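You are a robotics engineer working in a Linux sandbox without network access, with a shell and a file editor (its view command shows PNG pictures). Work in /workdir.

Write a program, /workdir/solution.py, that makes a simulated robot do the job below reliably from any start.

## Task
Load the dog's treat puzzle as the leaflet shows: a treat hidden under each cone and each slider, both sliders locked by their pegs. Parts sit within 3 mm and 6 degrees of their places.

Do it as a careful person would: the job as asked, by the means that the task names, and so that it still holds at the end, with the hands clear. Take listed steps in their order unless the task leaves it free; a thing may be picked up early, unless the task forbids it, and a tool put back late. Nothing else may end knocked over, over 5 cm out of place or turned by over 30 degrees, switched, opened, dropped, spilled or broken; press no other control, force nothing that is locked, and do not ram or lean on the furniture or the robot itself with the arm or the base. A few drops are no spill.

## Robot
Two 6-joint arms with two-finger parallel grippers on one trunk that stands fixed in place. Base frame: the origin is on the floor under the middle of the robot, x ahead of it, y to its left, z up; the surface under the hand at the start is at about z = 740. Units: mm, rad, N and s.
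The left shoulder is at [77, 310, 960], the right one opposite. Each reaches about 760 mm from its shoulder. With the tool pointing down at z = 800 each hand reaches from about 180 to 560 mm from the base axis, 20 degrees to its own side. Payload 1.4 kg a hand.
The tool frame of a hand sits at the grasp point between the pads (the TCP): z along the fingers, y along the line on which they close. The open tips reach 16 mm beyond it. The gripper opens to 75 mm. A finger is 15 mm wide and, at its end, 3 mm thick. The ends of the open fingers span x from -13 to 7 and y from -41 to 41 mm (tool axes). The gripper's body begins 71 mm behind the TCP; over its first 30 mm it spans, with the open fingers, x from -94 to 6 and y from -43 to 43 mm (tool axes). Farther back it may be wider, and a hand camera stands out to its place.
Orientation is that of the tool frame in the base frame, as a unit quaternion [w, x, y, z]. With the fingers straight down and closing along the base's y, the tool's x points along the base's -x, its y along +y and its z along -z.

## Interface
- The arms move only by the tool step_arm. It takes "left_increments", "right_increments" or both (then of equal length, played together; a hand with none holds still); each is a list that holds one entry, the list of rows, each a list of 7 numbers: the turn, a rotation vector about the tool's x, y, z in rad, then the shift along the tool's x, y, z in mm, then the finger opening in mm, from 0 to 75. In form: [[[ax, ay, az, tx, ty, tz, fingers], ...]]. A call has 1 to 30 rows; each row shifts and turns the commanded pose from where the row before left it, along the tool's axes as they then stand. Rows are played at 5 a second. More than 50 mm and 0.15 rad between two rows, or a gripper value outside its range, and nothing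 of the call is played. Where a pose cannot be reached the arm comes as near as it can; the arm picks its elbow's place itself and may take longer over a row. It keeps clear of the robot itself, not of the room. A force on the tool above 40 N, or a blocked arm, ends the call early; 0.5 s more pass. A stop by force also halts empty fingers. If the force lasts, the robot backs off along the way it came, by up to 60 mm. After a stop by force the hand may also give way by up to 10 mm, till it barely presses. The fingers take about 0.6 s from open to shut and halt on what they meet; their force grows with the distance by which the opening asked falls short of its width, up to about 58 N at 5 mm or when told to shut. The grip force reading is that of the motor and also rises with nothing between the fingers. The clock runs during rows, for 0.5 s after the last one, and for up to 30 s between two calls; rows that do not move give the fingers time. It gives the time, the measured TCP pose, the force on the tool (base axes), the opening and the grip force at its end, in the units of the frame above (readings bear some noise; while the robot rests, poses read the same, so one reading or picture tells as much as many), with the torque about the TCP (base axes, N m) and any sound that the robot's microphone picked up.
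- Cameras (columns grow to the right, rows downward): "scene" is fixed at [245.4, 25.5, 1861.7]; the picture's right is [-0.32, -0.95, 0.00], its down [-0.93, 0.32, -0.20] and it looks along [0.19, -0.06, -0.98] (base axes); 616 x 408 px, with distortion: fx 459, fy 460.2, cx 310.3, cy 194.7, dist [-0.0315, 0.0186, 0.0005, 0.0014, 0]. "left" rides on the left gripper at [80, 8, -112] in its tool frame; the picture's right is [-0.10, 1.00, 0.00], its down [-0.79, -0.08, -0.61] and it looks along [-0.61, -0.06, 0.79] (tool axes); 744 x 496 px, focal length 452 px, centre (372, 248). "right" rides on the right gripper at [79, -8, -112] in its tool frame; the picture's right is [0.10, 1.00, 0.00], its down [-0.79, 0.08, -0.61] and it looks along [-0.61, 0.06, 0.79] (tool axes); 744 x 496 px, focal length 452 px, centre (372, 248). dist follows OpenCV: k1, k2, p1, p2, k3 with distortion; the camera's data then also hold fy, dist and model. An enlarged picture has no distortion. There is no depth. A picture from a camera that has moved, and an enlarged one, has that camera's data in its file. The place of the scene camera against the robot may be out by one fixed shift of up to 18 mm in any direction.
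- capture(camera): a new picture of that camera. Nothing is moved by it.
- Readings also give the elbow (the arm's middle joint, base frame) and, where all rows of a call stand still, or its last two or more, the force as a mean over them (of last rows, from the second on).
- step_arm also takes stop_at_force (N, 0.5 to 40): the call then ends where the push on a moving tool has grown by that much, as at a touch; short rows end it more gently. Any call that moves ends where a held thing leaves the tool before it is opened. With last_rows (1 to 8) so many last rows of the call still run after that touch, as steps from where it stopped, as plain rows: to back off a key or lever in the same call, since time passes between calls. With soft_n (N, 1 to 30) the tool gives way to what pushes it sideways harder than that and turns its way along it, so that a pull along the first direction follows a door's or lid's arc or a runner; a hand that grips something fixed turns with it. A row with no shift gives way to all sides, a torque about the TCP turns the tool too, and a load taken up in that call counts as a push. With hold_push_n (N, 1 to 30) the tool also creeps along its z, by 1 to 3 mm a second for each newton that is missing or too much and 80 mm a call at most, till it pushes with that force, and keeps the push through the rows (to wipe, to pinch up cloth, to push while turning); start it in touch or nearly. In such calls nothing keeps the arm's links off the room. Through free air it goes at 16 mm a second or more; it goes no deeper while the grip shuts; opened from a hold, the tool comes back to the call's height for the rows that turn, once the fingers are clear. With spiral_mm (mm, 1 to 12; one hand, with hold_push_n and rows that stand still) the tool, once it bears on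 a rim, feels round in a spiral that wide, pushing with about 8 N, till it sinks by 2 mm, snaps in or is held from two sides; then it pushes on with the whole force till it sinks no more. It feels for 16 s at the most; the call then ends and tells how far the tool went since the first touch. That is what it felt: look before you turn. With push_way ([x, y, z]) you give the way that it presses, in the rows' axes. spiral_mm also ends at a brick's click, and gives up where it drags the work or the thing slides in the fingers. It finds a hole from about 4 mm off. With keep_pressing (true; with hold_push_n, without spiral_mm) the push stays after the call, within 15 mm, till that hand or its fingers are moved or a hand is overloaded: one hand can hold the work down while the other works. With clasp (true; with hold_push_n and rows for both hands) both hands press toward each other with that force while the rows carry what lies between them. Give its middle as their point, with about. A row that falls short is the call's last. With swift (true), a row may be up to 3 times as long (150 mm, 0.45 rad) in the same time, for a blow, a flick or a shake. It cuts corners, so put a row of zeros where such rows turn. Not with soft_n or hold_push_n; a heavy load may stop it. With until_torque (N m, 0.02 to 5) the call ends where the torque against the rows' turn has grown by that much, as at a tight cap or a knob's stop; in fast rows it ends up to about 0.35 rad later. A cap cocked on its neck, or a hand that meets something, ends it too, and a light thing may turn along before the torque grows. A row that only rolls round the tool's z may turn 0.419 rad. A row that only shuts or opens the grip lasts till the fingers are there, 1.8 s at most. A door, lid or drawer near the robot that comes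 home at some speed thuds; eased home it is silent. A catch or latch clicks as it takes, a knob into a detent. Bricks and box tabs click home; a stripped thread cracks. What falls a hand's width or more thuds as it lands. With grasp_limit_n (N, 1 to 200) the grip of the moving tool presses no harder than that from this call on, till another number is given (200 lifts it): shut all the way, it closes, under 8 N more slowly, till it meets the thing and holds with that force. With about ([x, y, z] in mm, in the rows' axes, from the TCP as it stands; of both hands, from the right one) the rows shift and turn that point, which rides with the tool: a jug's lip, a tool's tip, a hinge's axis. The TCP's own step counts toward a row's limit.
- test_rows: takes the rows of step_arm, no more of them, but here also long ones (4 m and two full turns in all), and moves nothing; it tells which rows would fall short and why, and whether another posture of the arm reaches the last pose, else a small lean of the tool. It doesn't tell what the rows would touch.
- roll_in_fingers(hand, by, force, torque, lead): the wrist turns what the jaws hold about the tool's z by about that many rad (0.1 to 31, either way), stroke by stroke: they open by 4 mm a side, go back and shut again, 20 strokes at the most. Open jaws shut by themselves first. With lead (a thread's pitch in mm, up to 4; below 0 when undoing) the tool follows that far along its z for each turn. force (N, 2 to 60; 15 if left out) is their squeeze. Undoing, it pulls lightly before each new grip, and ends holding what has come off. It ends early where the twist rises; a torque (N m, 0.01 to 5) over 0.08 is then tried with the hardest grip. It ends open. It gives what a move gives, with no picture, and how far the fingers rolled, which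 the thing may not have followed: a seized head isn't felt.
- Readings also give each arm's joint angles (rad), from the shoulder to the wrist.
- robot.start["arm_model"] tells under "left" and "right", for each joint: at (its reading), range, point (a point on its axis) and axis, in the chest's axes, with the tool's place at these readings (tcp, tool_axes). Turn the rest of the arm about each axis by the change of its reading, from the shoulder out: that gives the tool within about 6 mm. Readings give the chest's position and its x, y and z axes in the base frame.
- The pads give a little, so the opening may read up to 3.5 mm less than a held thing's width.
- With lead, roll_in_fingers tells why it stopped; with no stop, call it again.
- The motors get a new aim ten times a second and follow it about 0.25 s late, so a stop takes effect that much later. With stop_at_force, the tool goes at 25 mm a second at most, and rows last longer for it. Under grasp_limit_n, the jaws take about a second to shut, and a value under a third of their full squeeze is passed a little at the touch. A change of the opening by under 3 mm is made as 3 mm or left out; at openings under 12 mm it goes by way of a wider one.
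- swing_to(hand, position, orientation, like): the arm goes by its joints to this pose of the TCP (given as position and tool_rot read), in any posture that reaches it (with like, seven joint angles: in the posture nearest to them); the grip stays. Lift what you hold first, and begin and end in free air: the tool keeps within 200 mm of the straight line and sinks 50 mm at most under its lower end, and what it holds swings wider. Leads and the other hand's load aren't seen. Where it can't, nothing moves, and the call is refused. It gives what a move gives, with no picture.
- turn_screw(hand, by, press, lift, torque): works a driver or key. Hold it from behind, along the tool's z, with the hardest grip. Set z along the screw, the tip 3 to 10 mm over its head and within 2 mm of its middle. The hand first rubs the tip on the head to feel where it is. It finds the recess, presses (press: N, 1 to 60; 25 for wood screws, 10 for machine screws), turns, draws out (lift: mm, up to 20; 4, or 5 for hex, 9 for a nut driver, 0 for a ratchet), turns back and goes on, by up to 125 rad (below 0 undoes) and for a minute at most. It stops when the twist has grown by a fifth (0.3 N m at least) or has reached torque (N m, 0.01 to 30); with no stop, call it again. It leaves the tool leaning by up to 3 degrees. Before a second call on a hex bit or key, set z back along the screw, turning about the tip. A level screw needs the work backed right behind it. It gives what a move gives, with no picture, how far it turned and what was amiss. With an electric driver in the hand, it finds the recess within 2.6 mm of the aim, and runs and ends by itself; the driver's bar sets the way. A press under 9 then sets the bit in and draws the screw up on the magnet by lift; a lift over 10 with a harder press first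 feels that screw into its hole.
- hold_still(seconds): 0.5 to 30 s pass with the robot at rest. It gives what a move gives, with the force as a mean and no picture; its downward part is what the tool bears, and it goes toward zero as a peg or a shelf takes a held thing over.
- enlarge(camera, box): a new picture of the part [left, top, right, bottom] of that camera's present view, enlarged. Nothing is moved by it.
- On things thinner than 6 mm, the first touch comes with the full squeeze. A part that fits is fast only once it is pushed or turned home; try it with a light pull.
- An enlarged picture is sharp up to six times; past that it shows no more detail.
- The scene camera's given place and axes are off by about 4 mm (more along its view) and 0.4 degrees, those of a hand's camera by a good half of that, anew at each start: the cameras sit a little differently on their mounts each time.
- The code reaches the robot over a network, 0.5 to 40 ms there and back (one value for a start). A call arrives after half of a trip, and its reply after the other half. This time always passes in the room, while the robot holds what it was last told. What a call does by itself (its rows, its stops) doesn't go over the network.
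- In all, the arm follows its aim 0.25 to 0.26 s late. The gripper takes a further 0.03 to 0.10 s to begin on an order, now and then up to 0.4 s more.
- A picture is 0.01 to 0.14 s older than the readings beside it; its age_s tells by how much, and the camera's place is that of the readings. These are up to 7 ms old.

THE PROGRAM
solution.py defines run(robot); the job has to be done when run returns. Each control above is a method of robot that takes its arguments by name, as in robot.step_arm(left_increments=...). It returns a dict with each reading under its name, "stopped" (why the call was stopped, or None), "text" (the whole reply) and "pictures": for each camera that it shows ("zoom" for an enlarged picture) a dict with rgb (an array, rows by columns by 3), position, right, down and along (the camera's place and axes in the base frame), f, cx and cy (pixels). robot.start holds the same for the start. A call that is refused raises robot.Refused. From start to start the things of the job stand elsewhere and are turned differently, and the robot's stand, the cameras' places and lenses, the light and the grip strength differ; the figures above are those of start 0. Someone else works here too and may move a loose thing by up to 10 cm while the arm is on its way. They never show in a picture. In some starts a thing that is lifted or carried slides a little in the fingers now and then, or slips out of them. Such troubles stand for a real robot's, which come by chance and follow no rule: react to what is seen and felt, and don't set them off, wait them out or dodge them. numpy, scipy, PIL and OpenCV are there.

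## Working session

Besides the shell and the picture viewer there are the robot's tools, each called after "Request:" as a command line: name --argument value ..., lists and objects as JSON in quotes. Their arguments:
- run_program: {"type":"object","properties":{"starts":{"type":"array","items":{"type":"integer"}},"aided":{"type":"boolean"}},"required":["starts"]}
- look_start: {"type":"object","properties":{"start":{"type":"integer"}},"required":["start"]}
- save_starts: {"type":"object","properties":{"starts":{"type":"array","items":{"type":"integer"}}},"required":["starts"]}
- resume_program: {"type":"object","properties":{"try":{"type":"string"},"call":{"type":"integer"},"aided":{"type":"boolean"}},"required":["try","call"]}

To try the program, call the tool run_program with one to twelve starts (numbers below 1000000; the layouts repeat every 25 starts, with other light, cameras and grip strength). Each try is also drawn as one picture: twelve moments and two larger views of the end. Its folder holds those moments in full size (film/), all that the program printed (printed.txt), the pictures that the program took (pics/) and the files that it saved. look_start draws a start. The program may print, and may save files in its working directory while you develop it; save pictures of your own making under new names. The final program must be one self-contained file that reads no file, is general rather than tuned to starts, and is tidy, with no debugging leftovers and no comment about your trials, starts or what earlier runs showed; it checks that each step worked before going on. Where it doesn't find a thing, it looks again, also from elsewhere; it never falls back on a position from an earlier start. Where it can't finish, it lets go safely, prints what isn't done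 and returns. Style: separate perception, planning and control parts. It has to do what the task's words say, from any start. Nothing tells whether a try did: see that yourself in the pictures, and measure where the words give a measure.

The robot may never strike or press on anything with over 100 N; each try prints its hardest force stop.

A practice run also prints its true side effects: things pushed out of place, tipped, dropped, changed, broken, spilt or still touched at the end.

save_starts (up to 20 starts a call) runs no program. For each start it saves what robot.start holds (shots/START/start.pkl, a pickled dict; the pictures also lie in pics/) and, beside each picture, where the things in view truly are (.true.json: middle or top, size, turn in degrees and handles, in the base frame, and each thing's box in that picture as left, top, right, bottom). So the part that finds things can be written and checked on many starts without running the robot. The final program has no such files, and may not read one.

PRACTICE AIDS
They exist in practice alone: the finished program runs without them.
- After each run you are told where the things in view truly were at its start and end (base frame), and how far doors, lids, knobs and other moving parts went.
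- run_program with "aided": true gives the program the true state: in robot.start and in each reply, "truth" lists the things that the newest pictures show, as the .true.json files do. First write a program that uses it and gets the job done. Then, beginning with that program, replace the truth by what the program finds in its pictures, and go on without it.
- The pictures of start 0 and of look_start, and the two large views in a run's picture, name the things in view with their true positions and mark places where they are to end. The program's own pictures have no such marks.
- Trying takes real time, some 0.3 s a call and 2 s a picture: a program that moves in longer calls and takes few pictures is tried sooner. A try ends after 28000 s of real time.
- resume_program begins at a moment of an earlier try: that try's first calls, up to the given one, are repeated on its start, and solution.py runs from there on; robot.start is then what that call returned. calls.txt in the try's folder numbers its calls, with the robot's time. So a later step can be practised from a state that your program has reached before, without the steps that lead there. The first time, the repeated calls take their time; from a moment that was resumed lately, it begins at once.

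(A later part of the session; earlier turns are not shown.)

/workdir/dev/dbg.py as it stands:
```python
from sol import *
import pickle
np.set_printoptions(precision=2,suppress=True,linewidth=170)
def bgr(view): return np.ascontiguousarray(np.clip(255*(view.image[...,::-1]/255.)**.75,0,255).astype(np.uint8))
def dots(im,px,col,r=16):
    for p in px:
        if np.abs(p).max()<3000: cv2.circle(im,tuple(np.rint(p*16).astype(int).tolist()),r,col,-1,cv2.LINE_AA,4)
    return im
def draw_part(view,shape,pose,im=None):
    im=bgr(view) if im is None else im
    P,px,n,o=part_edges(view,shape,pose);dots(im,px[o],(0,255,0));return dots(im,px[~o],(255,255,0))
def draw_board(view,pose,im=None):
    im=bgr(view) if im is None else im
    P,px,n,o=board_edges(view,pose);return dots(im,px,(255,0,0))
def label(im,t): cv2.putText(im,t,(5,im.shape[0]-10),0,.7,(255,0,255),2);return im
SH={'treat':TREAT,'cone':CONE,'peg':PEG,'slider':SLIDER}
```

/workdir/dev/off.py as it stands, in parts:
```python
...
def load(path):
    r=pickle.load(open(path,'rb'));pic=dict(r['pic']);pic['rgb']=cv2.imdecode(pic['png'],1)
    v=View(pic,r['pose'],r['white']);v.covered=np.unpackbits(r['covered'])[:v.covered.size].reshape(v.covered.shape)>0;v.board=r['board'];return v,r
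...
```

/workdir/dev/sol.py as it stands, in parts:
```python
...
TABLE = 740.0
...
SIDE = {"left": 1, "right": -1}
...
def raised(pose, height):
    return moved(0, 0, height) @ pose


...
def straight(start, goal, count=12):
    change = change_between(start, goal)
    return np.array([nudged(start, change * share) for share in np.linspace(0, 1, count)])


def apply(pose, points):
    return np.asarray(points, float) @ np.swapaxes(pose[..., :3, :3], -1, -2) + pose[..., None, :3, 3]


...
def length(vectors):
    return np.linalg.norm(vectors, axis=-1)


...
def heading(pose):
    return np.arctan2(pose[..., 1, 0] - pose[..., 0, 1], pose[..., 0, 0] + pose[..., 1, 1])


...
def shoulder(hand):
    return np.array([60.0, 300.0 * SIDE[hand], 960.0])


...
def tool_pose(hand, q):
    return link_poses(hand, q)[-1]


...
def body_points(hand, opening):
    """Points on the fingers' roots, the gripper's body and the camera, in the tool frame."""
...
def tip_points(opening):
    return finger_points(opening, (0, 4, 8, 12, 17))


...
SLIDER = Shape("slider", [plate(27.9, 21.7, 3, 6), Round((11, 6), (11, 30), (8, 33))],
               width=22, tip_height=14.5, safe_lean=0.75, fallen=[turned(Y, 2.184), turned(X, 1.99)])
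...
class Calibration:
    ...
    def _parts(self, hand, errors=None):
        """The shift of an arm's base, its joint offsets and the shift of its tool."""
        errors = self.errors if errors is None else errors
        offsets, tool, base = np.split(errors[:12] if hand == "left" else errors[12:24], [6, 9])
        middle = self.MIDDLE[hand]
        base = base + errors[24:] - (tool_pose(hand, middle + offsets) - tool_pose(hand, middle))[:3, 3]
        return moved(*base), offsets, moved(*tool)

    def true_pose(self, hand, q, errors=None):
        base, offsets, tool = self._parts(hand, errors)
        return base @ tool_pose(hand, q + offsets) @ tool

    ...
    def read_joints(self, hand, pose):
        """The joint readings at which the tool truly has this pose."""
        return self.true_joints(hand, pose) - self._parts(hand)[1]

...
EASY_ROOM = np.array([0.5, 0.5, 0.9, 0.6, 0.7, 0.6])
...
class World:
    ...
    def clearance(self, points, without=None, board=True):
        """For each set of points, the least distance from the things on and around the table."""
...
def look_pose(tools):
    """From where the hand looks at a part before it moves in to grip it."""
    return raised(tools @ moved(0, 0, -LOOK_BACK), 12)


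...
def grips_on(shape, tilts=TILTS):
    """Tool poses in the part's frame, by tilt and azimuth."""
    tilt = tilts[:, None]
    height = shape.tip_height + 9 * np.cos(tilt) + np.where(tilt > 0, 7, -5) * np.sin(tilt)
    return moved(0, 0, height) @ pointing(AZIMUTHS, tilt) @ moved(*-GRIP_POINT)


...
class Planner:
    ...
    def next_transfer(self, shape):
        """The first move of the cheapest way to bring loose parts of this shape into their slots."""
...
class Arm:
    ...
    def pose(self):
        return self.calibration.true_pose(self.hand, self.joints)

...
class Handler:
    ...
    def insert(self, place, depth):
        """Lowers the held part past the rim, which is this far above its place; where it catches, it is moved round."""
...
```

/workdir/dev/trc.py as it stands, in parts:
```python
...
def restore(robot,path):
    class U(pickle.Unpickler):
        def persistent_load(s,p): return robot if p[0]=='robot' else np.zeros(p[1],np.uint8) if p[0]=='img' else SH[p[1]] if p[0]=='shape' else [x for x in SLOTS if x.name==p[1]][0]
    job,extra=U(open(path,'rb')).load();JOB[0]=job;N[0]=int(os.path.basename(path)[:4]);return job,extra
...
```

```bash
cat > /tmp/r2.py <<'E'
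import sys,os; sys.path.insert(0,'/workdir/dev');os.chdir('/tmp')
from trc import *
import glob,time
job,_=restore(None,'/workdir/runs/031_start25/state/0319_step.pkl');p,w=job.planner,job.world
print([(t.shape.name,t.pose[:2,3].round().tolist()) for t in w.loose], w.table[:2,3], w.leaflet[:3,3])
t=p.next_transfer(SLIDER);h=job.handlers[t.hand];arm=h.arm;hand=t.hand
goal=look_pose(t.thing.pose@t.grip);start=arm.pose
print(start[:3,3],np.degrees(arm.joints).round(),goal[:3,3],np.degrees(p.calibration.read_joints(hand,goal)).round(),np.degrees(p.calibration._parts('right')[1]).round(1))
points=np.vstack([body_points(hand,42),tip_points(42)])
self=p
to_joints = partial(self.calibration.read_joints, hand)
ends = np.minimum(self.calibration.room(hand, to_joints(np.array([start, goal]))).min(0), EASY_ROOM)
print('ends',ends)
for lift, swing in itertools.product((0, 20, 40, 65, 95, 130), (False, True)):
    height = min(start[2, 3], goal[2, 3]) + lift
    tops = [raised(pose, max(height - pose[2, 3], 0)) for pose in (start, goal)]
    across = np.linspace(*to_joints(np.array(tops)), 30) if swing else to_joints(straight(*tops, 30))
    room = self.calibration.room(hand, across)
    poses = self.calibration.true_pose(hand, across)
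    reach = length(poses[:, :2, 3] - shoulder(hand)[:2])
    cl=self.world.clearance(apply(poses, points))
    print(lift,swing,room.min(0).round(2),np.all(room > np.minimum(EASY_ROOM / 2, ends) - 0.1 * np.maximum(ends, 0.1)),reach.min()>min(reach[0], reach[-1], 260) - 15,cl.min().round(1),cl.argmin(),poses[cl.argmin(),:3,3])
for q in ([0,0,1.85,1.0,0,0],[0,0,1.75,1.0,0,0],[0,-.15,1.95,1.05,0,0],[0,-.2,2.0,1.05,0,0],[0,-.3,2.1,1.05,0,0]):
    print(q,tool_pose('right',np.array(q))[:3,3]-shoulder('right')*(1,1,0))
E
python3 /tmp/r2.py; cd /workdir/runs; for s in 27 26 30; do echo == $s; grep -n -E "SETBACK|TRANSFER|RIGHTING|EXAMINED" 031_start$s/log.txt | cut -c1-200 | head -50; done
```

```text
[('slider', [693.0, -289.0]), ('slider', [630.0, 65.0]), ('peg', [569.0, -273.0]), ('peg', [594.0, 189.0]), ('cone', [530.0, -475.0]), ('cone', [495.0, 84.0]), ('cone', [523.0, 162.0])] [   0. -104.] [730. -35. 740.]
[  60.15 -529.46  989.23] [-88.   0. 103.  78.  -1.   1.] [ 659.29 -297.11  809.99] [ -2.  56.  71.  10. -12. -12.] [-0.3  0.2 -0.2 -0.6  0.8  0.5]
ends [0.5  0.5  0.9  0.18 0.7  0.6 ]
0 False [0.96 1.02 0.83 0.18 1.32 1.76] True False 24.8 29 [ 659.29 -297.11  809.99]
0 True [0.96 1.02 0.99 0.18 1.32 1.85] True True -9.5 10 [ 257.48 -618.58  935.72]
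20 False [0.96 1.05 0.85 0.18 1.32 1.76] True False 40.3 27 [ 617.97 -313.13  840.97]
20 True [0.96 1.05 0.97 0.18 1.32 1.85] True True -7.5 10 [ 256.3  -616.63  941.43]
40 False [0.96 1.08 0.88 0.18 1.32 1.76] True False 54.1 27 [ 617.97 -313.13  859.59]
40 True [0.96 1.08 0.94 0.18 1.32 1.85] True True -5.8 10 [ 255.27 -614.95  947.28]
65 False [0.96 1.11 0.89 0.18 1.32 1.76] True False 60.0 0 [  60.15 -529.46  989.23]
65 True [0.96 1.11 0.89 0.18 1.32 1.85] True True -4.1 10 [ 254.23 -613.23  954.83]
95 False [0.96 1.14 0.81 0.18 1.32 1.76] True False 60.0 0 [  60.15 -529.46  989.23]
95 True [0.96 1.14 0.81 0.18 1.32 1.85] True True -2.7 10 [ 253.37 -611.82  964.27]
130 False [0.96 1.14 0.69 0.18 1.32 1.76] True False 60.0 0 [  60.15 -529.46  989.23]
130 True [0.96 1.14 0.69 0.18 1.32 1.85] True True -2.2 10 [ 253.05 -611.3   976.04]
[0, 0, 1.85, 1.0, 0, 0] [298.99   0.   971.35]
[0, 0, 1.75, 1.0, 0, 0] [ 322.82    0.   1000.47]
[0, -0.15, 1.95, 1.05, 0, 0] [259.71   0.   981.  ]
[0, -0.2, 2.0, 1.05, 0, 0] [246.71   0.   978.7 ]
[0, -0.3, 2.1, 1.05, 0, 0] [221.15   0.   972.17]
== 27
31:[44] TRANSFER ('right', 'treat', array([ 480.18, -344.79,  740.  ]), 'tilt', 10, 'treat under slider 2', np.float64(0.72))
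107:[122] TRANSFER ('right', 'treat', array([326.33,  -0.97, 740.  ]), 'tilt', 10, 'treat under cone 2', np.float64(0.72))
144:[155] TRANSFER ('right', 'treat', array([368.09, 106.9 , 740.  ]), 'tilt', 15, 'treat under cone 3', np.float64(0.75))
216:[223] TRANSFER ('left', 'treat', array([450.41, 222.37, 740.  ]), 'tilt', 20, 'treat under slider 1', np.float64(0.78))
287:[281] TRANSFER ('right', 'treat', array([ 269.79, -302.13,  740.  ]), 'tilt', -5, 'treat under cone 1', np.float64(1.23))
331:[316] TRANSFER ('right', 'slider', array([ 628.41, -360.52,  740.  ]), 'tilt', 35, 'slider 2', np.float64(0.33))
401:[370] SETBACK no slider is within reach
409:[378] SETBACK no slider is within reach
417:[386] SETBACK no slider is within reach
425:[394] SETBACK no slider is within reach
433:[402] SETBACK no slider is within reach
441:[410] SETBACK no slider is within reach
449:[418] SETBACK no slider is within reach
457:[426] SETBACK no slider is within reach
465:[434] SETBACK no slider is within reach
473:[442] SETBACK no slider is within reach
481:[450] SETBACK no slider is within reach
489:[458] SETBACK no slider is within reach
== 26
31:[42] TRANSFER ('right', 'treat', array([ 468.77, -297.04,  740.  ]), 'tilt', 10, 'treat under cone 2', np.float64(0.72))
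71:[77] TRANSFER ('right', 'treat', array([ 381.75, -346.44,  740.  ]), 'tilt', 10, 'treat under cone 3', np.float64(0.72))
112:[113] TRANSFER ('right', 'treat', array([303.95,  86.15, 740.  ]), 'tilt', 15, 'treat under slider 2', np.float64(0.73))
152:[148] TRANSFER ('left', 'treat', array([361.51, 152.3 , 740.  ]), 'tilt', 15, 'treat under slider 1', np.float64(0.77))
247:[233] TRANSFER ('left', 'treat', array([418.23, 128.73, 740.  ]), 'tilt', 20, 'treat under cone 1', np.float64(0.78))
591:[560] TRANSFER ('left', 'slider', array([584.74, 147.66, 740.  ]), 'tilt', 25, 'slider 1', np.float64(0.12))
637:[592] SETBACK the slider has shifted in the fingers
693:[633] TRANSFER ('right', 'slider', array([ 702.96, -331.28,  740.  ]), 'tilt', 45, 'slider 2', np.float64(1.56))
768:[691] TRANSFER ('left', 'peg', array([557.92, 229.8 , 740.  ]), 'tilt', 15, 'peg behind slider 1', np.float64(0.26))
816:[726] TRANSFER ('right', 'peg', array([ 669.3, -261.2,  740. ]), 'tilt', 35, 'peg behind slider 2', np.float64(1.29))
871:[767] TRANSFER ('left', 'cone', array([495.95, 312.73, 740.  ]), 'tilt', 20, 'cone 1', np.float64(0.02))
939:[816] TRANSFER ('right', 'cone', array([ 592.39, -455.11,  740.  ]), 'tilt', 30, 'cone 2', np.float64(0.09))
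1003:[861] TRANSFER ('right', 'cone', array([502.99,  97.75, 740.  ]), 'tilt', 35, 'cone 3', np.float64(0.26))
1018:[873] SETBACK the right arm's move ended early (stopped in row 5 (right hand): the held thing left the tool; the commanded pose is now the measured one)
1032:[887] EXAMINED right cone [530.97  29.57 759.39] axis [ 0.35 -0.86 -0.36] True
1033:[887] SETBACK the fallen cone cannot be gripped
1047:[900] EXAMINED left cone [529.5   29.89 759.41] axis [ 0.35 -0.86 -0.37] True
1048:[900] SETBACK the fallen cone cannot be gripped
1062:[913] EXAMINED right cone [530.35  30.34 759.43] axis [ 0.35 -0.87 -0.36] True
1063:[913] SETBACK the fallen cone cannot be gripped
1077:[926] EXAMINED left cone [530.96  29.46 759.41] axis [ 0.35 -0.86 -0.36] True
1078:[926] SETBACK the fallen cone cannot be gripped
1092:[938] SETBACK the cone is not where it should be
1106:[951] EXAMINED right cone [531.49  28.25 759.41] axis [ 0.35 -0.86 -0.37] True
1107:[951] SETBACK the fallen cone cannot be gripped
1121:[965] EXAMINED right cone [530.35  28.5  759.4 ] axis [ 0.35 -0.86 -0.36] True
1122:[965] SETBACK the fallen cone cannot be gripped
1136:[977] EXAMINED left cone [529.72  31.93 759.47] axis [ 0.36 -0.86 -0.37] True
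1137:[977] SETBACK the fallen cone cannot be gripped
1151:[989] EXAMINED left cone [530.47  29.27 759.39] axis [ 0.35 -0.86 -0.36] True
1152:[989] SETBACK the fallen cone cannot be gripped
1166:[1002] EXAMINED right cone [531.76  27.97 759.41] axis [ 0.35 -0.86 -0.36] True
1167:[1002] SETBACK the fallen cone cannot be gripped
1181:[1015] EXAMINED right cone [532.22  26.65 759.39] axis [ 0.35 -0.87 -0.36] True
1182:[1015] SETBACK the fallen cone cannot be gripped
== 30
31:[43] TRANSFER ('right', 'treat', array([352.57,  41.15, 740.  ]), 'tilt', 10, 'treat under slider 1', np.float64(0.72))
117:[125] TRANSFER ('left', 'treat', array([438.76, 173.86, 740.  ]), 'tilt', 10, 'treat under cone 3', np.float64(0.72))
124:[131] SETBACK the treat is not where it should be
132:[143] EXAMINED left treat [369.   177.49 746.  ] axis [0. 0. 1.] True
133:[143] TRANSFER ('left', 'treat', array([485.5 , 259.52, 740.  ]), 'tilt', 15, 'treat under cone 2', np.float64(0.74))
194:[196] EXAMINED left treat [369.23 177.88 746.  ] axis [0. 0. 1.] True
195:[196] TRANSFER ('right', 'treat', array([ 470.51, -485.59,  740.  ]), 'tilt', 20, 'treat under cone 1', np.float64(0.78))
260:[252] EXAMINED left treat [369.05 177.17 746.  ] axis [0. 0. 1.] True
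261:[252] TRANSFER ('left', 'treat', array([369.05, 177.17, 740.  ]), 'tilt', 10, 'treat under cone 3', np.float64(0.78))
275:[264] SETBACK the treat has shifted in the fingers
347:[328] TRANSFER ('right', 'treat', array([ 355.62, -266.11,  740.  ]), 'tilt', 5, 'treat under slider 2', np.float64(0.79))
393:[365] TRANSFER ('right', 'slider', array([ 437.39, -273.23,  740.  ]), 'tilt', 20, 'slider 1', np.float64(0.08))
458:[414] TRANSFER ('left', 'slider', array([613.78, 109.1 , 740.  ]), 'tilt', 30, 'slider 2', np.float64(0.17))
524:[465] TRANSFER ('right', 'peg', array([ 602.35, -308.09,  740.  ]), 'tilt', 25, 'peg behind slider 1', np.float64(0.62))
573:[499] TRANSFER ('left', 'peg', array([714.09, 201.28, 740.  ]), 'tilt', 45, 'peg behind slider 2', np.float64(1.75))
593:[515] SETBACK the left arm's move ended early (left hand out of reach, approached as far as the arm can)
605:[523] SETBACK the left arm's move ended early (stopped in row 12 (left hand): the held thing left the tool; the commanded pose is now the measured one)
618:[535] EXAMINED right peg [417.84  73.75 753.27] axis [ 0.32 -0.94  0.08] True
619:[535] RIGHTING right peg [417.84  73.75 753.27] lean 85.0 grip tilt -50 world tilt 35 to [270. 180. 740.] lean 0.0 1.14
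626:[540] SETBACK the peg is not where it should be
640:[553] EXAMINED right peg [417.74  74.42 753.28] axis [ 0.32 -0.94  0.08] True
641:[553] RIGHTING right peg [417.74  74.42 753.28] lean 85.0 grip tilt -50 world tilt 35 to [270. 180. 740.] lean 0.0 1.81
648:[558] SETBACK the peg is not where it should be
662:[571] EXAMINED right peg [417.86  73.73 753.28] axis [ 0.32 -0.94  0.08] True
663:[571] RIGHTING right peg [417.86  73.73 753.28] lean 85.0 grip tilt -50 world tilt 35 to [270. 180. 740.] lean 0.0 2.5
670:[576] SETBACK the peg is not where it should be
684:[589] EXAMINED right peg [417.66  73.84 753.28] axis [ 0.32 -0.94  0.08] True
685:[589] RIGHTING right peg [417.66  73.84 753.28] lean 85.0 grip tilt -50 world tilt 35 to [270. 180. 740.] lean 0.0 3.18
692:[594] SETBACK the peg is not where it should be
706:[607] EXAMINED right peg [417.49  73.96 753.27] axis [ 0.32 -0.94  0.08] True
707:[607] RIGHTING right peg [417.49  73.96 753.27] lean 85.0 grip tilt -50 world tilt 35 to [270. 180. 740.] lean 0.0 3.85
714:[612] SETBACK the peg is not where it should be
728:[625] EXAMINED left peg [416.39  73.19 753.32] axis [ 0.32 -0.94  0.08] True
729:[625] RIGHTING left peg [416.39  73.19 753.32] lean 86.0 grip tilt 80 world tilt -6 to [252.05 197.95 750.76] lean 85.0 4.38
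763:[652] EXAMINED left peg [276.41 188.14 753.43] axis [ 0.74 -0.67  0.07] True
764:[652] RIGHTING right peg [276.41 188.14 753.43] lean 86.0 grip tilt -35 world tilt 51 to [270.  90. 740.] lean 0.0 0.95
800:[683] TRANSFER ('right', 'peg', array([278.17,  85.29, 740.  ]), 'tilt', 10, 'peg behind slider 2', np.float64(0.44))
857:[724] TRANSFER ('left', 'cone', array([507.5 , 123.81, 740.  ]), 'tilt', 15, 'cone 3', np.float64(0.08))
915:[766] TRANSFER ('left', 'cone', array([605.42, 275.93, 740.  ]), 'tilt', 20, 'cone 2', np.float64(0.08))
934:[782] SETBACK the cone has shifted in the fingers
974:[808] TRANSFER ('right', 'cone', array([ 635.25, -462.3 ,  740.  ]), 'tilt', 35, 'cone 1', np.float64(0.32))
```

```bash
cd /workdir/runs; grep -E "SURVEY" 031_start27/log.txt | cut -c1-330 | sed -n '1p;5,16p'; cat > /tmp/r3.py <<'E'
import sys,os; sys.path.insert(0,'/workdir/dev');os.chdir('/tmp')
from trc import *
import glob,time,json
job,_=restore(None,sorted(glob.glob('/workdir/runs/031_start27/state/*_step.pkl'))[-1]);p,w=job.planner,job.world
th=[t for t in w.loose if t.shape is SLIDER][0];print(th.pose[:3,3],np.degrees(heading(th.pose)), w.leaflet[:3,3])
T=np.radians(np.arange(40,71,2.5));g=grips_on(SLIDER,T);tools=th.pose@g
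for hand in SIDE:
    room=p.calibration.room(hand,p.calibration.read_joints(hand,tools))
    for i,t in enumerate(T):
        j=room[i,:,2].argmax();tool=tools[i,j]
        body=apply(tool,body_points(hand,42))
        print(hand,np.degrees(t).round(),'elbow room',room[i,j].round(2),'cam z',(body[:,2].min()-TABLE).round(1),'clear',w.clearance(body,th).round(1), 'tips',w.clearance(apply(tool,tip_points(42)),th).round(1))
E
python3 /tmp/r3.py; ls /workdir/shots | tr '\n' ' '
```

```text
[6] SURVEY board [ 409.32 -147.35] -1.5 [('t', 270, -302), ('t', 480, -345), ('t', 326, -1), ('t', 368, 107), ('t', 450, 222), ('s', 628, -361), ('s', 702, 51), ('p', 537, -310), ('p', 713, 187), ('c', 443, -488), ('c', 469, 27), ('c', 627, 123)] placed 
[44] SURVEY board [ 409.31 -147.35] -1.5 [('t', 270, -302), ('t', 480, -345), ('t', 326, -1), ('t', 368, 107), ('t', 450, 222), ('s', 628, -361), ('s', 702, 51), ('p', 537, -310), ('p', 713, 187), ('c', 443, -488), ('c', 469, 27), ('c', 627, 123)] placed 
[79] SURVEY board [ 409.29 -147.35] -1.5 [('t', 270, -302), ('t', 326, -1), ('t', 368, 107), ('t', 450, 222), ('s', 628, -361), ('s', 702, 51), ('p', 537, -310), ('p', 713, 187), ('c', 443, -488), ('c', 469, 27), ('c', 627, 123)] placed t[ 2.9 -1.4]
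[122] SURVEY board [ 409.29 -147.36] -1.5 [('t', 270, -302), ('t', 326, -1), ('t', 368, 107), ('t', 450, 222), ('s', 628, -361), ('s', 702, 51), ('p', 537, -310), ('p', 713, 187), ('c', 443, -488), ('c', 469, 27), ('c', 627, 123)] placed t[0.9 0.2]
[155] SURVEY board [ 409.31 -147.36] -1.5 [('t', 270, -302), ('t', 368, 107), ('t', 450, 222), ('s', 628, -361), ('s', 702, 51), ('p', 537, -310), ('p', 713, 187), ('c', 443, -488), ('c', 469, 27), ('c', 627, 123)] placed t[0.9 0.1] t[-0.6 -1. ]
[195] SURVEY board [ 409.31 -147.37] -1.5 [('t', 270, -302), ('t', 450, 222), ('s', 628, -361), ('s', 702, 51), ('p', 537, -310), ('p', 713, 187), ('c', 443, -488), ('c', 469, 27), ('c', 627, 123)] placed t[0.9 0.1] t[-0.7 -1. ] t[-1.9 -3. ]
[223] SURVEY board [ 409.31 -147.37] -1.5 [('t', 270, -302), ('t', 450, 222), ('s', 628, -361), ('s', 702, 51), ('p', 537, -310), ('p', 713, 187), ('c', 443, -488), ('c', 469, 27), ('c', 627, 123)] placed t[0.9 0.2] t[-0.7 -1. ] t[1.2 0.2]
[281] SURVEY board [ 409.3  -147.36] -1.5 [('t', 270, -302), ('s', 628, -361), ('s', 702, 51), ('p', 537, -310), ('p', 713, 187), ('c', 443, -488), ('c', 469, 27), ('c', 627, 123)] placed t[0.9 0.2] t[-0.6 -1. ] t[1.2 0.2] t[-1.3  1.6]
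[316] SURVEY board [ 409.29 -147.37] -1.5 [('s', 628, -361), ('s', 702, 51), ('p', 537, -310), ('p', 713, 187), ('c', 443, -488), ('c', 469, 27), ('c', 627, 123)] placed t[0.9 0.1] t[-0.7 -1. ] t[1.2 0.2] t[-1.3  1.7] t[-0.9  0.7]
[370] SURVEY board [ 409.29 -147.35] -1.5 [('s', 702, 51), ('p', 537, -310), ('p', 713, 187), ('c', 443, -488), ('c', 469, 27), ('c', 627, 123)] placed t[0.9 0.1] t[-0.7 -1. ] t[1.1 0.2] t[-1.3  1.6] t[-0.9  0.7] s[-0.1  0.4]
[378] SURVEY board [ 409.3  -147.35] -1.5 [('s', 702, 51), ('p', 537, -310), ('p', 713, 187), ('c', 443, -488), ('c', 469, 27), ('c', 627, 123)] placed t[0.9 0.1] t[-0.7 -1. ] t[1.1 0.2] t[-1.3  1.6] t[-0.9  0.7] s[-0.1  0.4]
[386] SURVEY board [ 409.29 -147.35] -1.5 [('s', 702, 51), ('p', 537, -310), ('p', 713, 187), ('c', 443, -488), ('c', 469, 27), ('c', 627, 123)] placed t[0.9 0.1] t[-0.7 -1. ] t[1.2 0.2] t[-1.3  1.6] t[-0.9  0.7] s[-0.1  0.4]
[394] SURVEY board [ 409.29 -147.36] -1.5 [('s', 702, 51), ('p', 537, -310), ('p', 713, 187), ('c', 443, -488), ('c', 469, 27), ('c', 627, 123)] placed t[0.9 0.1] t[-0.7 -1. ] t[1.1 0.2] t[-1.3  1.6] t[-0.9  0.7] s[-0.1  0.4]
[702.23  50.78 740.  ] 6.000000000000001 [ 717.5 -230.   740. ]
left 40.0 elbow room [ 2.06  0.47 -0.    0.77  1.17  1.63] cam z 34.7 clear 26.3 tips 42.4
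left 42.0 elbow room [ 2.05  0.46 -0.    0.82  1.14  1.64] cam z 33.9 clear 25.4 tips 42.4
left 45.0 elbow room [ 2.05  0.45 -0.    0.87  1.12  1.65] cam z 33.0 clear 24.7 tips 42.3
left 48.0 elbow room [ 2.04  0.44 -0.    0.92  1.1   1.66] cam z 32.1 clear 24.1 tips 42.3
left 50.0 elbow room [ 2.04  0.43 -0.    0.98  1.08  1.67] cam z 29.6 clear 23.6 tips 42.3
left 53.0 elbow room [2.13 0.45 0.08 1.17 1.49 2.02] cam z 23.0 clear 21.8 tips 43.0
left 55.0 elbow room [2.13 0.57 0.35 1.37 1.49 2.03] cam z 15.6 clear 23.0 tips 43.2
left 58.0 elbow room [2.13 0.62 0.49 1.5  1.49 2.03] cam z 8.2 clear 21.0 tips 43.1
left 60.0 elbow room [2.13 0.65 0.59 1.44 1.49 2.03] cam z 0.9 clear 18.0 tips 43.1
left 63.0 elbow room [2.13 0.66 0.66 1.34 1.49 2.03] cam z -6.5 clear 15.3 tips 43.1
left 65.0 elbow room [2.13 0.68 0.73 1.24 1.48 2.03] cam z -13.8 clear 13.3 tips 43.1
left 68.0 elbow room [2.13 0.68 0.78 1.15 1.48 2.03] cam z -21.0 clear 8.6 tips 43.2
left 70.0 elbow room [2.13 0.68 0.82 1.07 1.48 2.04] cam z -28.2 clear 3.8 tips 43.2
right 40.0 elbow room [ 1.98  0.47 -0.    0.82  1.27  1.73] cam z 34.7 clear 26.3 tips 42.4
right 42.0 elbow room [ 1.98  0.46 -0.    0.87  1.25  1.74] cam z 33.9 clear 25.4 tips 42.4
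right 45.0 elbow room [ 1.97  0.45 -0.    0.92  1.23  1.75] cam z 33.0 clear 24.7 tips 42.3
right 48.0 elbow room [ 1.97  0.44 -0.    0.97  1.22  1.76] cam z 32.1 clear 24.1 tips 42.3
right 50.0 elbow room [ 1.96  0.43 -0.    1.03  1.2   1.77] cam z 29.6 clear 23.6 tips 42.3
right 53.0 elbow room [ 1.96  0.41 -0.    1.08  1.19  1.78] cam z 23.0 clear 23.2 tips 42.4
right 55.0 elbow room [ 1.96  0.4  -0.    1.14  1.17  1.8 ] cam z 15.6 clear 22.8 tips 42.4
right 58.0 elbow room [ 1.95  0.39 -0.    1.2   1.16  1.81] cam z 8.2 clear 22.5 tips 42.4
right 60.0 elbow room [ 1.95  0.37 -0.    1.26  1.15  1.82] cam z 0.9 clear 22.3 tips 42.4
right 63.0 elbow room [ 1.94  0.35 -0.    1.32  1.13  1.84] cam z -6.5 clear 22.1 tips 42.4
right 65.0 elbow room [2.02 0.39 0.13 1.51 1.5  2.05] cam z -13.8 clear 14.3 tips 40.9
right 68.0 elbow room [2.02 0.46 0.31 1.38 1.5  2.05] cam z -21.0 clear 21.0 tips 41.0
right 70.0 elbow room [2.02 0.48 0.4  1.27 1.5  2.05] cam z -28.2 clear 21.9 tips 41.0
0 1 10 11 2 3 4 5 6 7 8 9 
```

```bash
cd /workdir; cat > /tmp/r4.py <<'E'
import json,glob,numpy as np
for d in sorted(glob.glob('/workdir/shots/*'),key=lambda d:int(d.split('/')[-1])):
    f=glob.glob(d+'/pics/*scene*.true.json')
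    if not f: continue
    T=json.load(open(f[0]))
    T=T if isinstance(T,list) else T.get('things',T)
    o=[]
    for t in T:
        c=t.get('centre') or t.get('middle')
        if c is None: continue
        r=min(np.hypot(c[0]-60,c[1]-s*300) for s in (1,-1))
        if r>590 and abs(c[1])<700: o.append(f"{t['name'].split()[-1]}({c[0]:.0f},{c[1]:.0f}) {r:.0f}")
    print(d.split('/')[-1],o)
E
python3 /tmp/r4.py
```

```text
0 ['slider(630,67) 616', 'slider(694,-287) 634']
1 ['slider(707,-344) 648', 'peg(670,-271) 611']
2 ['cone(641,115) 610', 'slider(718,44) 706', 'peg(727,179) 678', 'slider(646,-369) 590']
3 ['slider(639,85) 618', 'slider(678,-317) 618', 'peg(698,-222) 643']
4 ['slider(668,46) 659', 'slider(692,-447) 649']
5 ['cone(634,-461) 596', 'peg(706,203) 653']
6 ['slider(612,57) 603']
7 ['cone(671,-555) 662', 'slider(620,-20) 626', 'peg(654,124) 620']
8 ['slider(697,221) 642', 'peg(651,307) 591']
9 ['slider(614,75) 598']
10 ['board(619,-71) 604', 'peg(739,220) 684', 'slider(730,-334) 671']
11 ['peg(650,116) 618']
```

```bash
cd /workdir/runs/031_start30; sed -n '573,630p' log.txt | cut -c1-260; ls d | awk -F_ '$1>=499 && $1<=545' | grep jpg | tr '\n' ' '
```

```text
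[499] TRANSFER ('left', 'peg', array([714.09, 201.28, 740.  ]), 'tilt', 45, 'peg behind slider 2', np.float64(1.75))
[499] PICK
[501]   step l n=16 t=741  F=[-1.7  0.2  0.9] w=47.6 g=0.0 lag [-1.41 -0.94  0.27] q [-9. 53. 71.  7.  1. -4.]
[502]  slide [ 0.57  4.11 -2.85] 0.91
[503]  fit peg 173/200 [ 0.32  0.24 -0.   -1.19  0.02  0.7 ] at [713.48 205.4  737.85]
[504]   step l n=9 t=744  F=[-2.7  0.4  1.2] w=47.6 g=0.0 lag [-2.73  1.53 -1.31] q [-8. 59. 67.  6.  1. -3.]
[505]  fit peg 169/204 [ 0.02 -0.1  -0.01  0.11  0.59 -0.37] at [713.59 205.99 737.47]
[506]   step l n=8 t=746  F=[-3.4 -0.2 -0.1] w=47.6 g=0.0 lag [ 0.2  -0.55 -0.93] q [-8. 65. 59.  8.  1. -3.]
[507]  fit peg 181/202 [-0.02 -0.05 -0.01  0.35 -1.56  0.28] at [713.94 204.43 737.76]
[508]   step l n=3 t=749 {'grasp_limit_n': 20} F=[ 0.3 -0.7  0. ] w=27.2 g=15.7 lag [ 0.4  -0.25 -0.73] q [-8. 65. 59.  8.  1. -3.]
[509]   step l n=7 t=751  F=[-0.2  0.3 -1.3] w=27.2 g=16.6 lag [-1.36 -0.75 -3.97] q [-8. 62. 59. 10.  1. -3.]
[510]  fit peg 136/164 [ 0.63 -0.15 -0.02 -0.4   0.44  0.5 ] at [712.32 205.36 759.32]
[510]   held [26.88  0.36 34.88] ax [-0.71 -0.01 -0.71] on board [-306.23 -300.76   19.32] axis [0.09 0.9 ] yaw 176.7
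[510] PLACE
[512]   step l n=1 t=758  F=[ 0.3  1.4 -0.7] w=27.2 g=16.4 lag [-1.58 -2.4  -1.23] q [-69.  41.  80.  23. -33. -47.]
[513]  refind board 197/235 [-0.5  -0.    0.51  1.03  0.19  5.37]
[514]  fit peg 134/163 [-0.01 -0.06 -0.   -0.05  0.    0.03] at [ 334.01 -168.82  823.77]
[514]   held [26.9   0.35 34.82] ax [-0.71 -0.01 -0.71] on board [93.4  52.28 77.91] axis [-0.09  0.48] yaw 169.2
[514] ALIGN
[515]   TEXT left hand out of reach, approached as far as the arm can: row 7 (row 7: the arm would meet the robot's body; short by 3.0 mm and 0.0 rad)
[515] SETBACK the left arm's move ended early (left hand out of reach, approached as far as the arm can)
[516]   step l n=27 t=767  F=[0.3 0.3 0.6] w=27.2 g=16.5 lag [-0.53  0.44  0.56] q [ 15.  18. 124.   8.  38.  47.]
[522]  seated scene slider 154/163 score 153 cov 0.98 [-47.47  49.78  22.  ] -0.0
[522]  seated scene peg 138/144 score 131 cov 0.79 [-90.32  49.49   8.3 ] 0.0
[522]  seated scene slider 178/179 score 168 cov 0.98 [47.37 49.2  21.99] -0.0
[522]  seated scene treat 154/171 score 151 cov 1.00 [-96.51 -51.3    8.3 ] -0.0
[522]  seated scene treat 150/164 score 152 cov 1.00 [  1.02 -50.95   8.3 ] 0.0
[522]  seated scene treat 169/177 score 168 cov 1.00 [ 94.61 -49.49   8.3 ] 0.0
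[522] SURVEY board [ 422.88 -111.61] -176.9 [('c', 507, 124), ('c', 607, 276), ('c', 635, -462)] placed t[-0.4  1.3] t[ 1.  -0.9] t[-1.5 -1.3] t[-0.4  0.5] t[-0.7  0.7] s[ 0.5 -0.2] s[-0.6 -0.8] p[-0.3 -0.5]
[522]   TRUTH board [419.0, -113.0, 756.0] -176.0 treat [-48.5  51.5  14. ] t0; treat [ 93.8 -49.7  14. ] t0; treat [  0.4 -51.2  14. ] t0; treat [47.7 50.8 14. ] t0; treat [-96.7 -50.4  14. ] t0; slider [47.5 48.8 38. ] t0; slider [-47.6  50.4  38. ] t0; peg 
[522] PLACE
[523]   TEXT stopped in row 12 (left hand): the held thing left the tool; the commanded pose is now the measured one
[523] SETBACK the left arm's move ended early (stopped in row 12 (left hand): the held thing left the tool; the commanded pose is now the measured one)
[525]   step l n=5 t=783  F=[ 0.8  0.1 -0.7] w=0.0 g=44.0 lag [ 0.21 -1.26  0.18] q [ 95.  -1. 102.  75.   0.   0.]
[531]  seated scene slider 154/163 score 151 cov 0.98 [-47.47  49.8   22.  ] -0.0
[531]  seated scene peg 140/143 score 131 cov 0.79 [-90.29  49.51   8.3 ] -0.0
[531]  seated scene slider 178/179 score 168 cov 0.98 [47.37 49.21 21.99] -0.0
[531]  seated scene treat 154/171 score 151 cov 1.00 [-96.52 -51.29   8.3 ] -0.0
[531]  seated scene treat 150/164 score 152 cov 1.00 [  1.03 -50.95   8.3 ] 0.0
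[531]  seated scene treat 167/177 score 167 cov 1.00 [ 94.61 -49.48   8.3 ] 0.0
[531] SURVEY board [ 422.88 -111.6 ] -176.9 [('p/85', 418, 71), ('c', 507, 124), ('c', 605, 276), ('c', 635, -462)] placed t[-0.4  1.3] t[ 1. -1.] t[-1.5 -1.3] t[-0.4  0.5] t[-0.7  0.7] s[ 0.5 -0.2] s[-0.6 -0.8] p[-0.3 -0.5]
[531]   TRUTH board [419.0, -113.0, 756.0] -176.0 treat [-48.5  51.5  14. ] t0; treat [ 93.8 -49.7  14. ] t0; treat [  0.4 -51.2  14. ] t0; treat [47.7 50.8 14. ] t0; treat [-96.7 -50.4  14. ] t0; slider [47.5 48.8 38. ] t0; slider [-47.6  50.4  38. ] t0; peg 
[531]   TILTED [('peg', [413.0, 70.0, 753.0], 84)]
[533]   step r n=6 t=796  F=[-1.9 -0.2  0.4] w=74.8 g=0.1 lag [ 0.72 -1.91  0.33] q [41. 35. 84. 48.  5. 27.]
[535]  fit peg 183/208 [ 0.59  0.2  -1.42 -1.49 -2.24  3.32] at [409.74  97.84 754.08]
[535] EXAMINED right peg [417.84  73.75 753.27] axis [ 0.32 -0.94  0.08] True
[535] RIGHTING right peg [417.84  73.75 753.27] lean 85.0 grip tilt -50 world tilt 35 to [270. 180. 740.] lean 0.0 1.14
[535] PICK
[536]   step r n=28 t=805  F=[-1.7  0.  -0.2] w=48.0 g=0.0 lag [ 0.05 -0.01 -1.07] q [ 35.  51.  74.  43. -35. -69.]
[537]  slide [-1.24  0.41  2.71] 0.79
[538]  fit peg 161/167 [-0.07 -0.02 -0.06 -0.23 -0.67 -0.26] at [408.28  97.58 753.59]
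[539]   step r n=8 t=807  F=[-1.4 -0.4  0.6] w=48.0 g=0.0 lag [-0.53 -1.24  0.47] q [ 37.  54.  75.  39. -35. -69.]
[540]  fit peg 35/161 [ 0.01 -0.   -0.91 -0.25 -2.68  0.18] at [408.03  94.9  753.78]
[540] SETBACK the peg is not where it should be
[541]   step r n=8 t=810  F=[-0.1 -0.3 -1. ] w=48.0 g=0.0 lag [-0.45 -0.34 -2.46] q [ 37.  50.  73.  45. -35. -69.]
[543]   step r n=10 t=819  F=[ 0.  -0.6 -0.2] w=48.0 g=0.0 lag [ 1.58 -1.22 -1.18] q [-76.   1. 102.  77.  -2.  -2.]
[549]  seated scene slider 157/163 score 153 cov 0.98 [-47.47  49.79  22.  ] -0.1
[549]  seated scene peg 141/144 score 130 cov 0.79 [-90.3   49.49   8.3 ] 0.0
0499_scene.jpg 0502_look.jpg 0503_peg.jpg 0505_peg.jpg 0507_peg.jpg 0510_peg.jpg 0513_board.jpg 0514_peg.jpg 0520_scene.jpg 0522_scene.jpg 0529_scene.jpg 0531_scene.jpg 0535_peg.jpg 0537_look.jpg 0538_peg.jpg 0540_peg.jpg 
```

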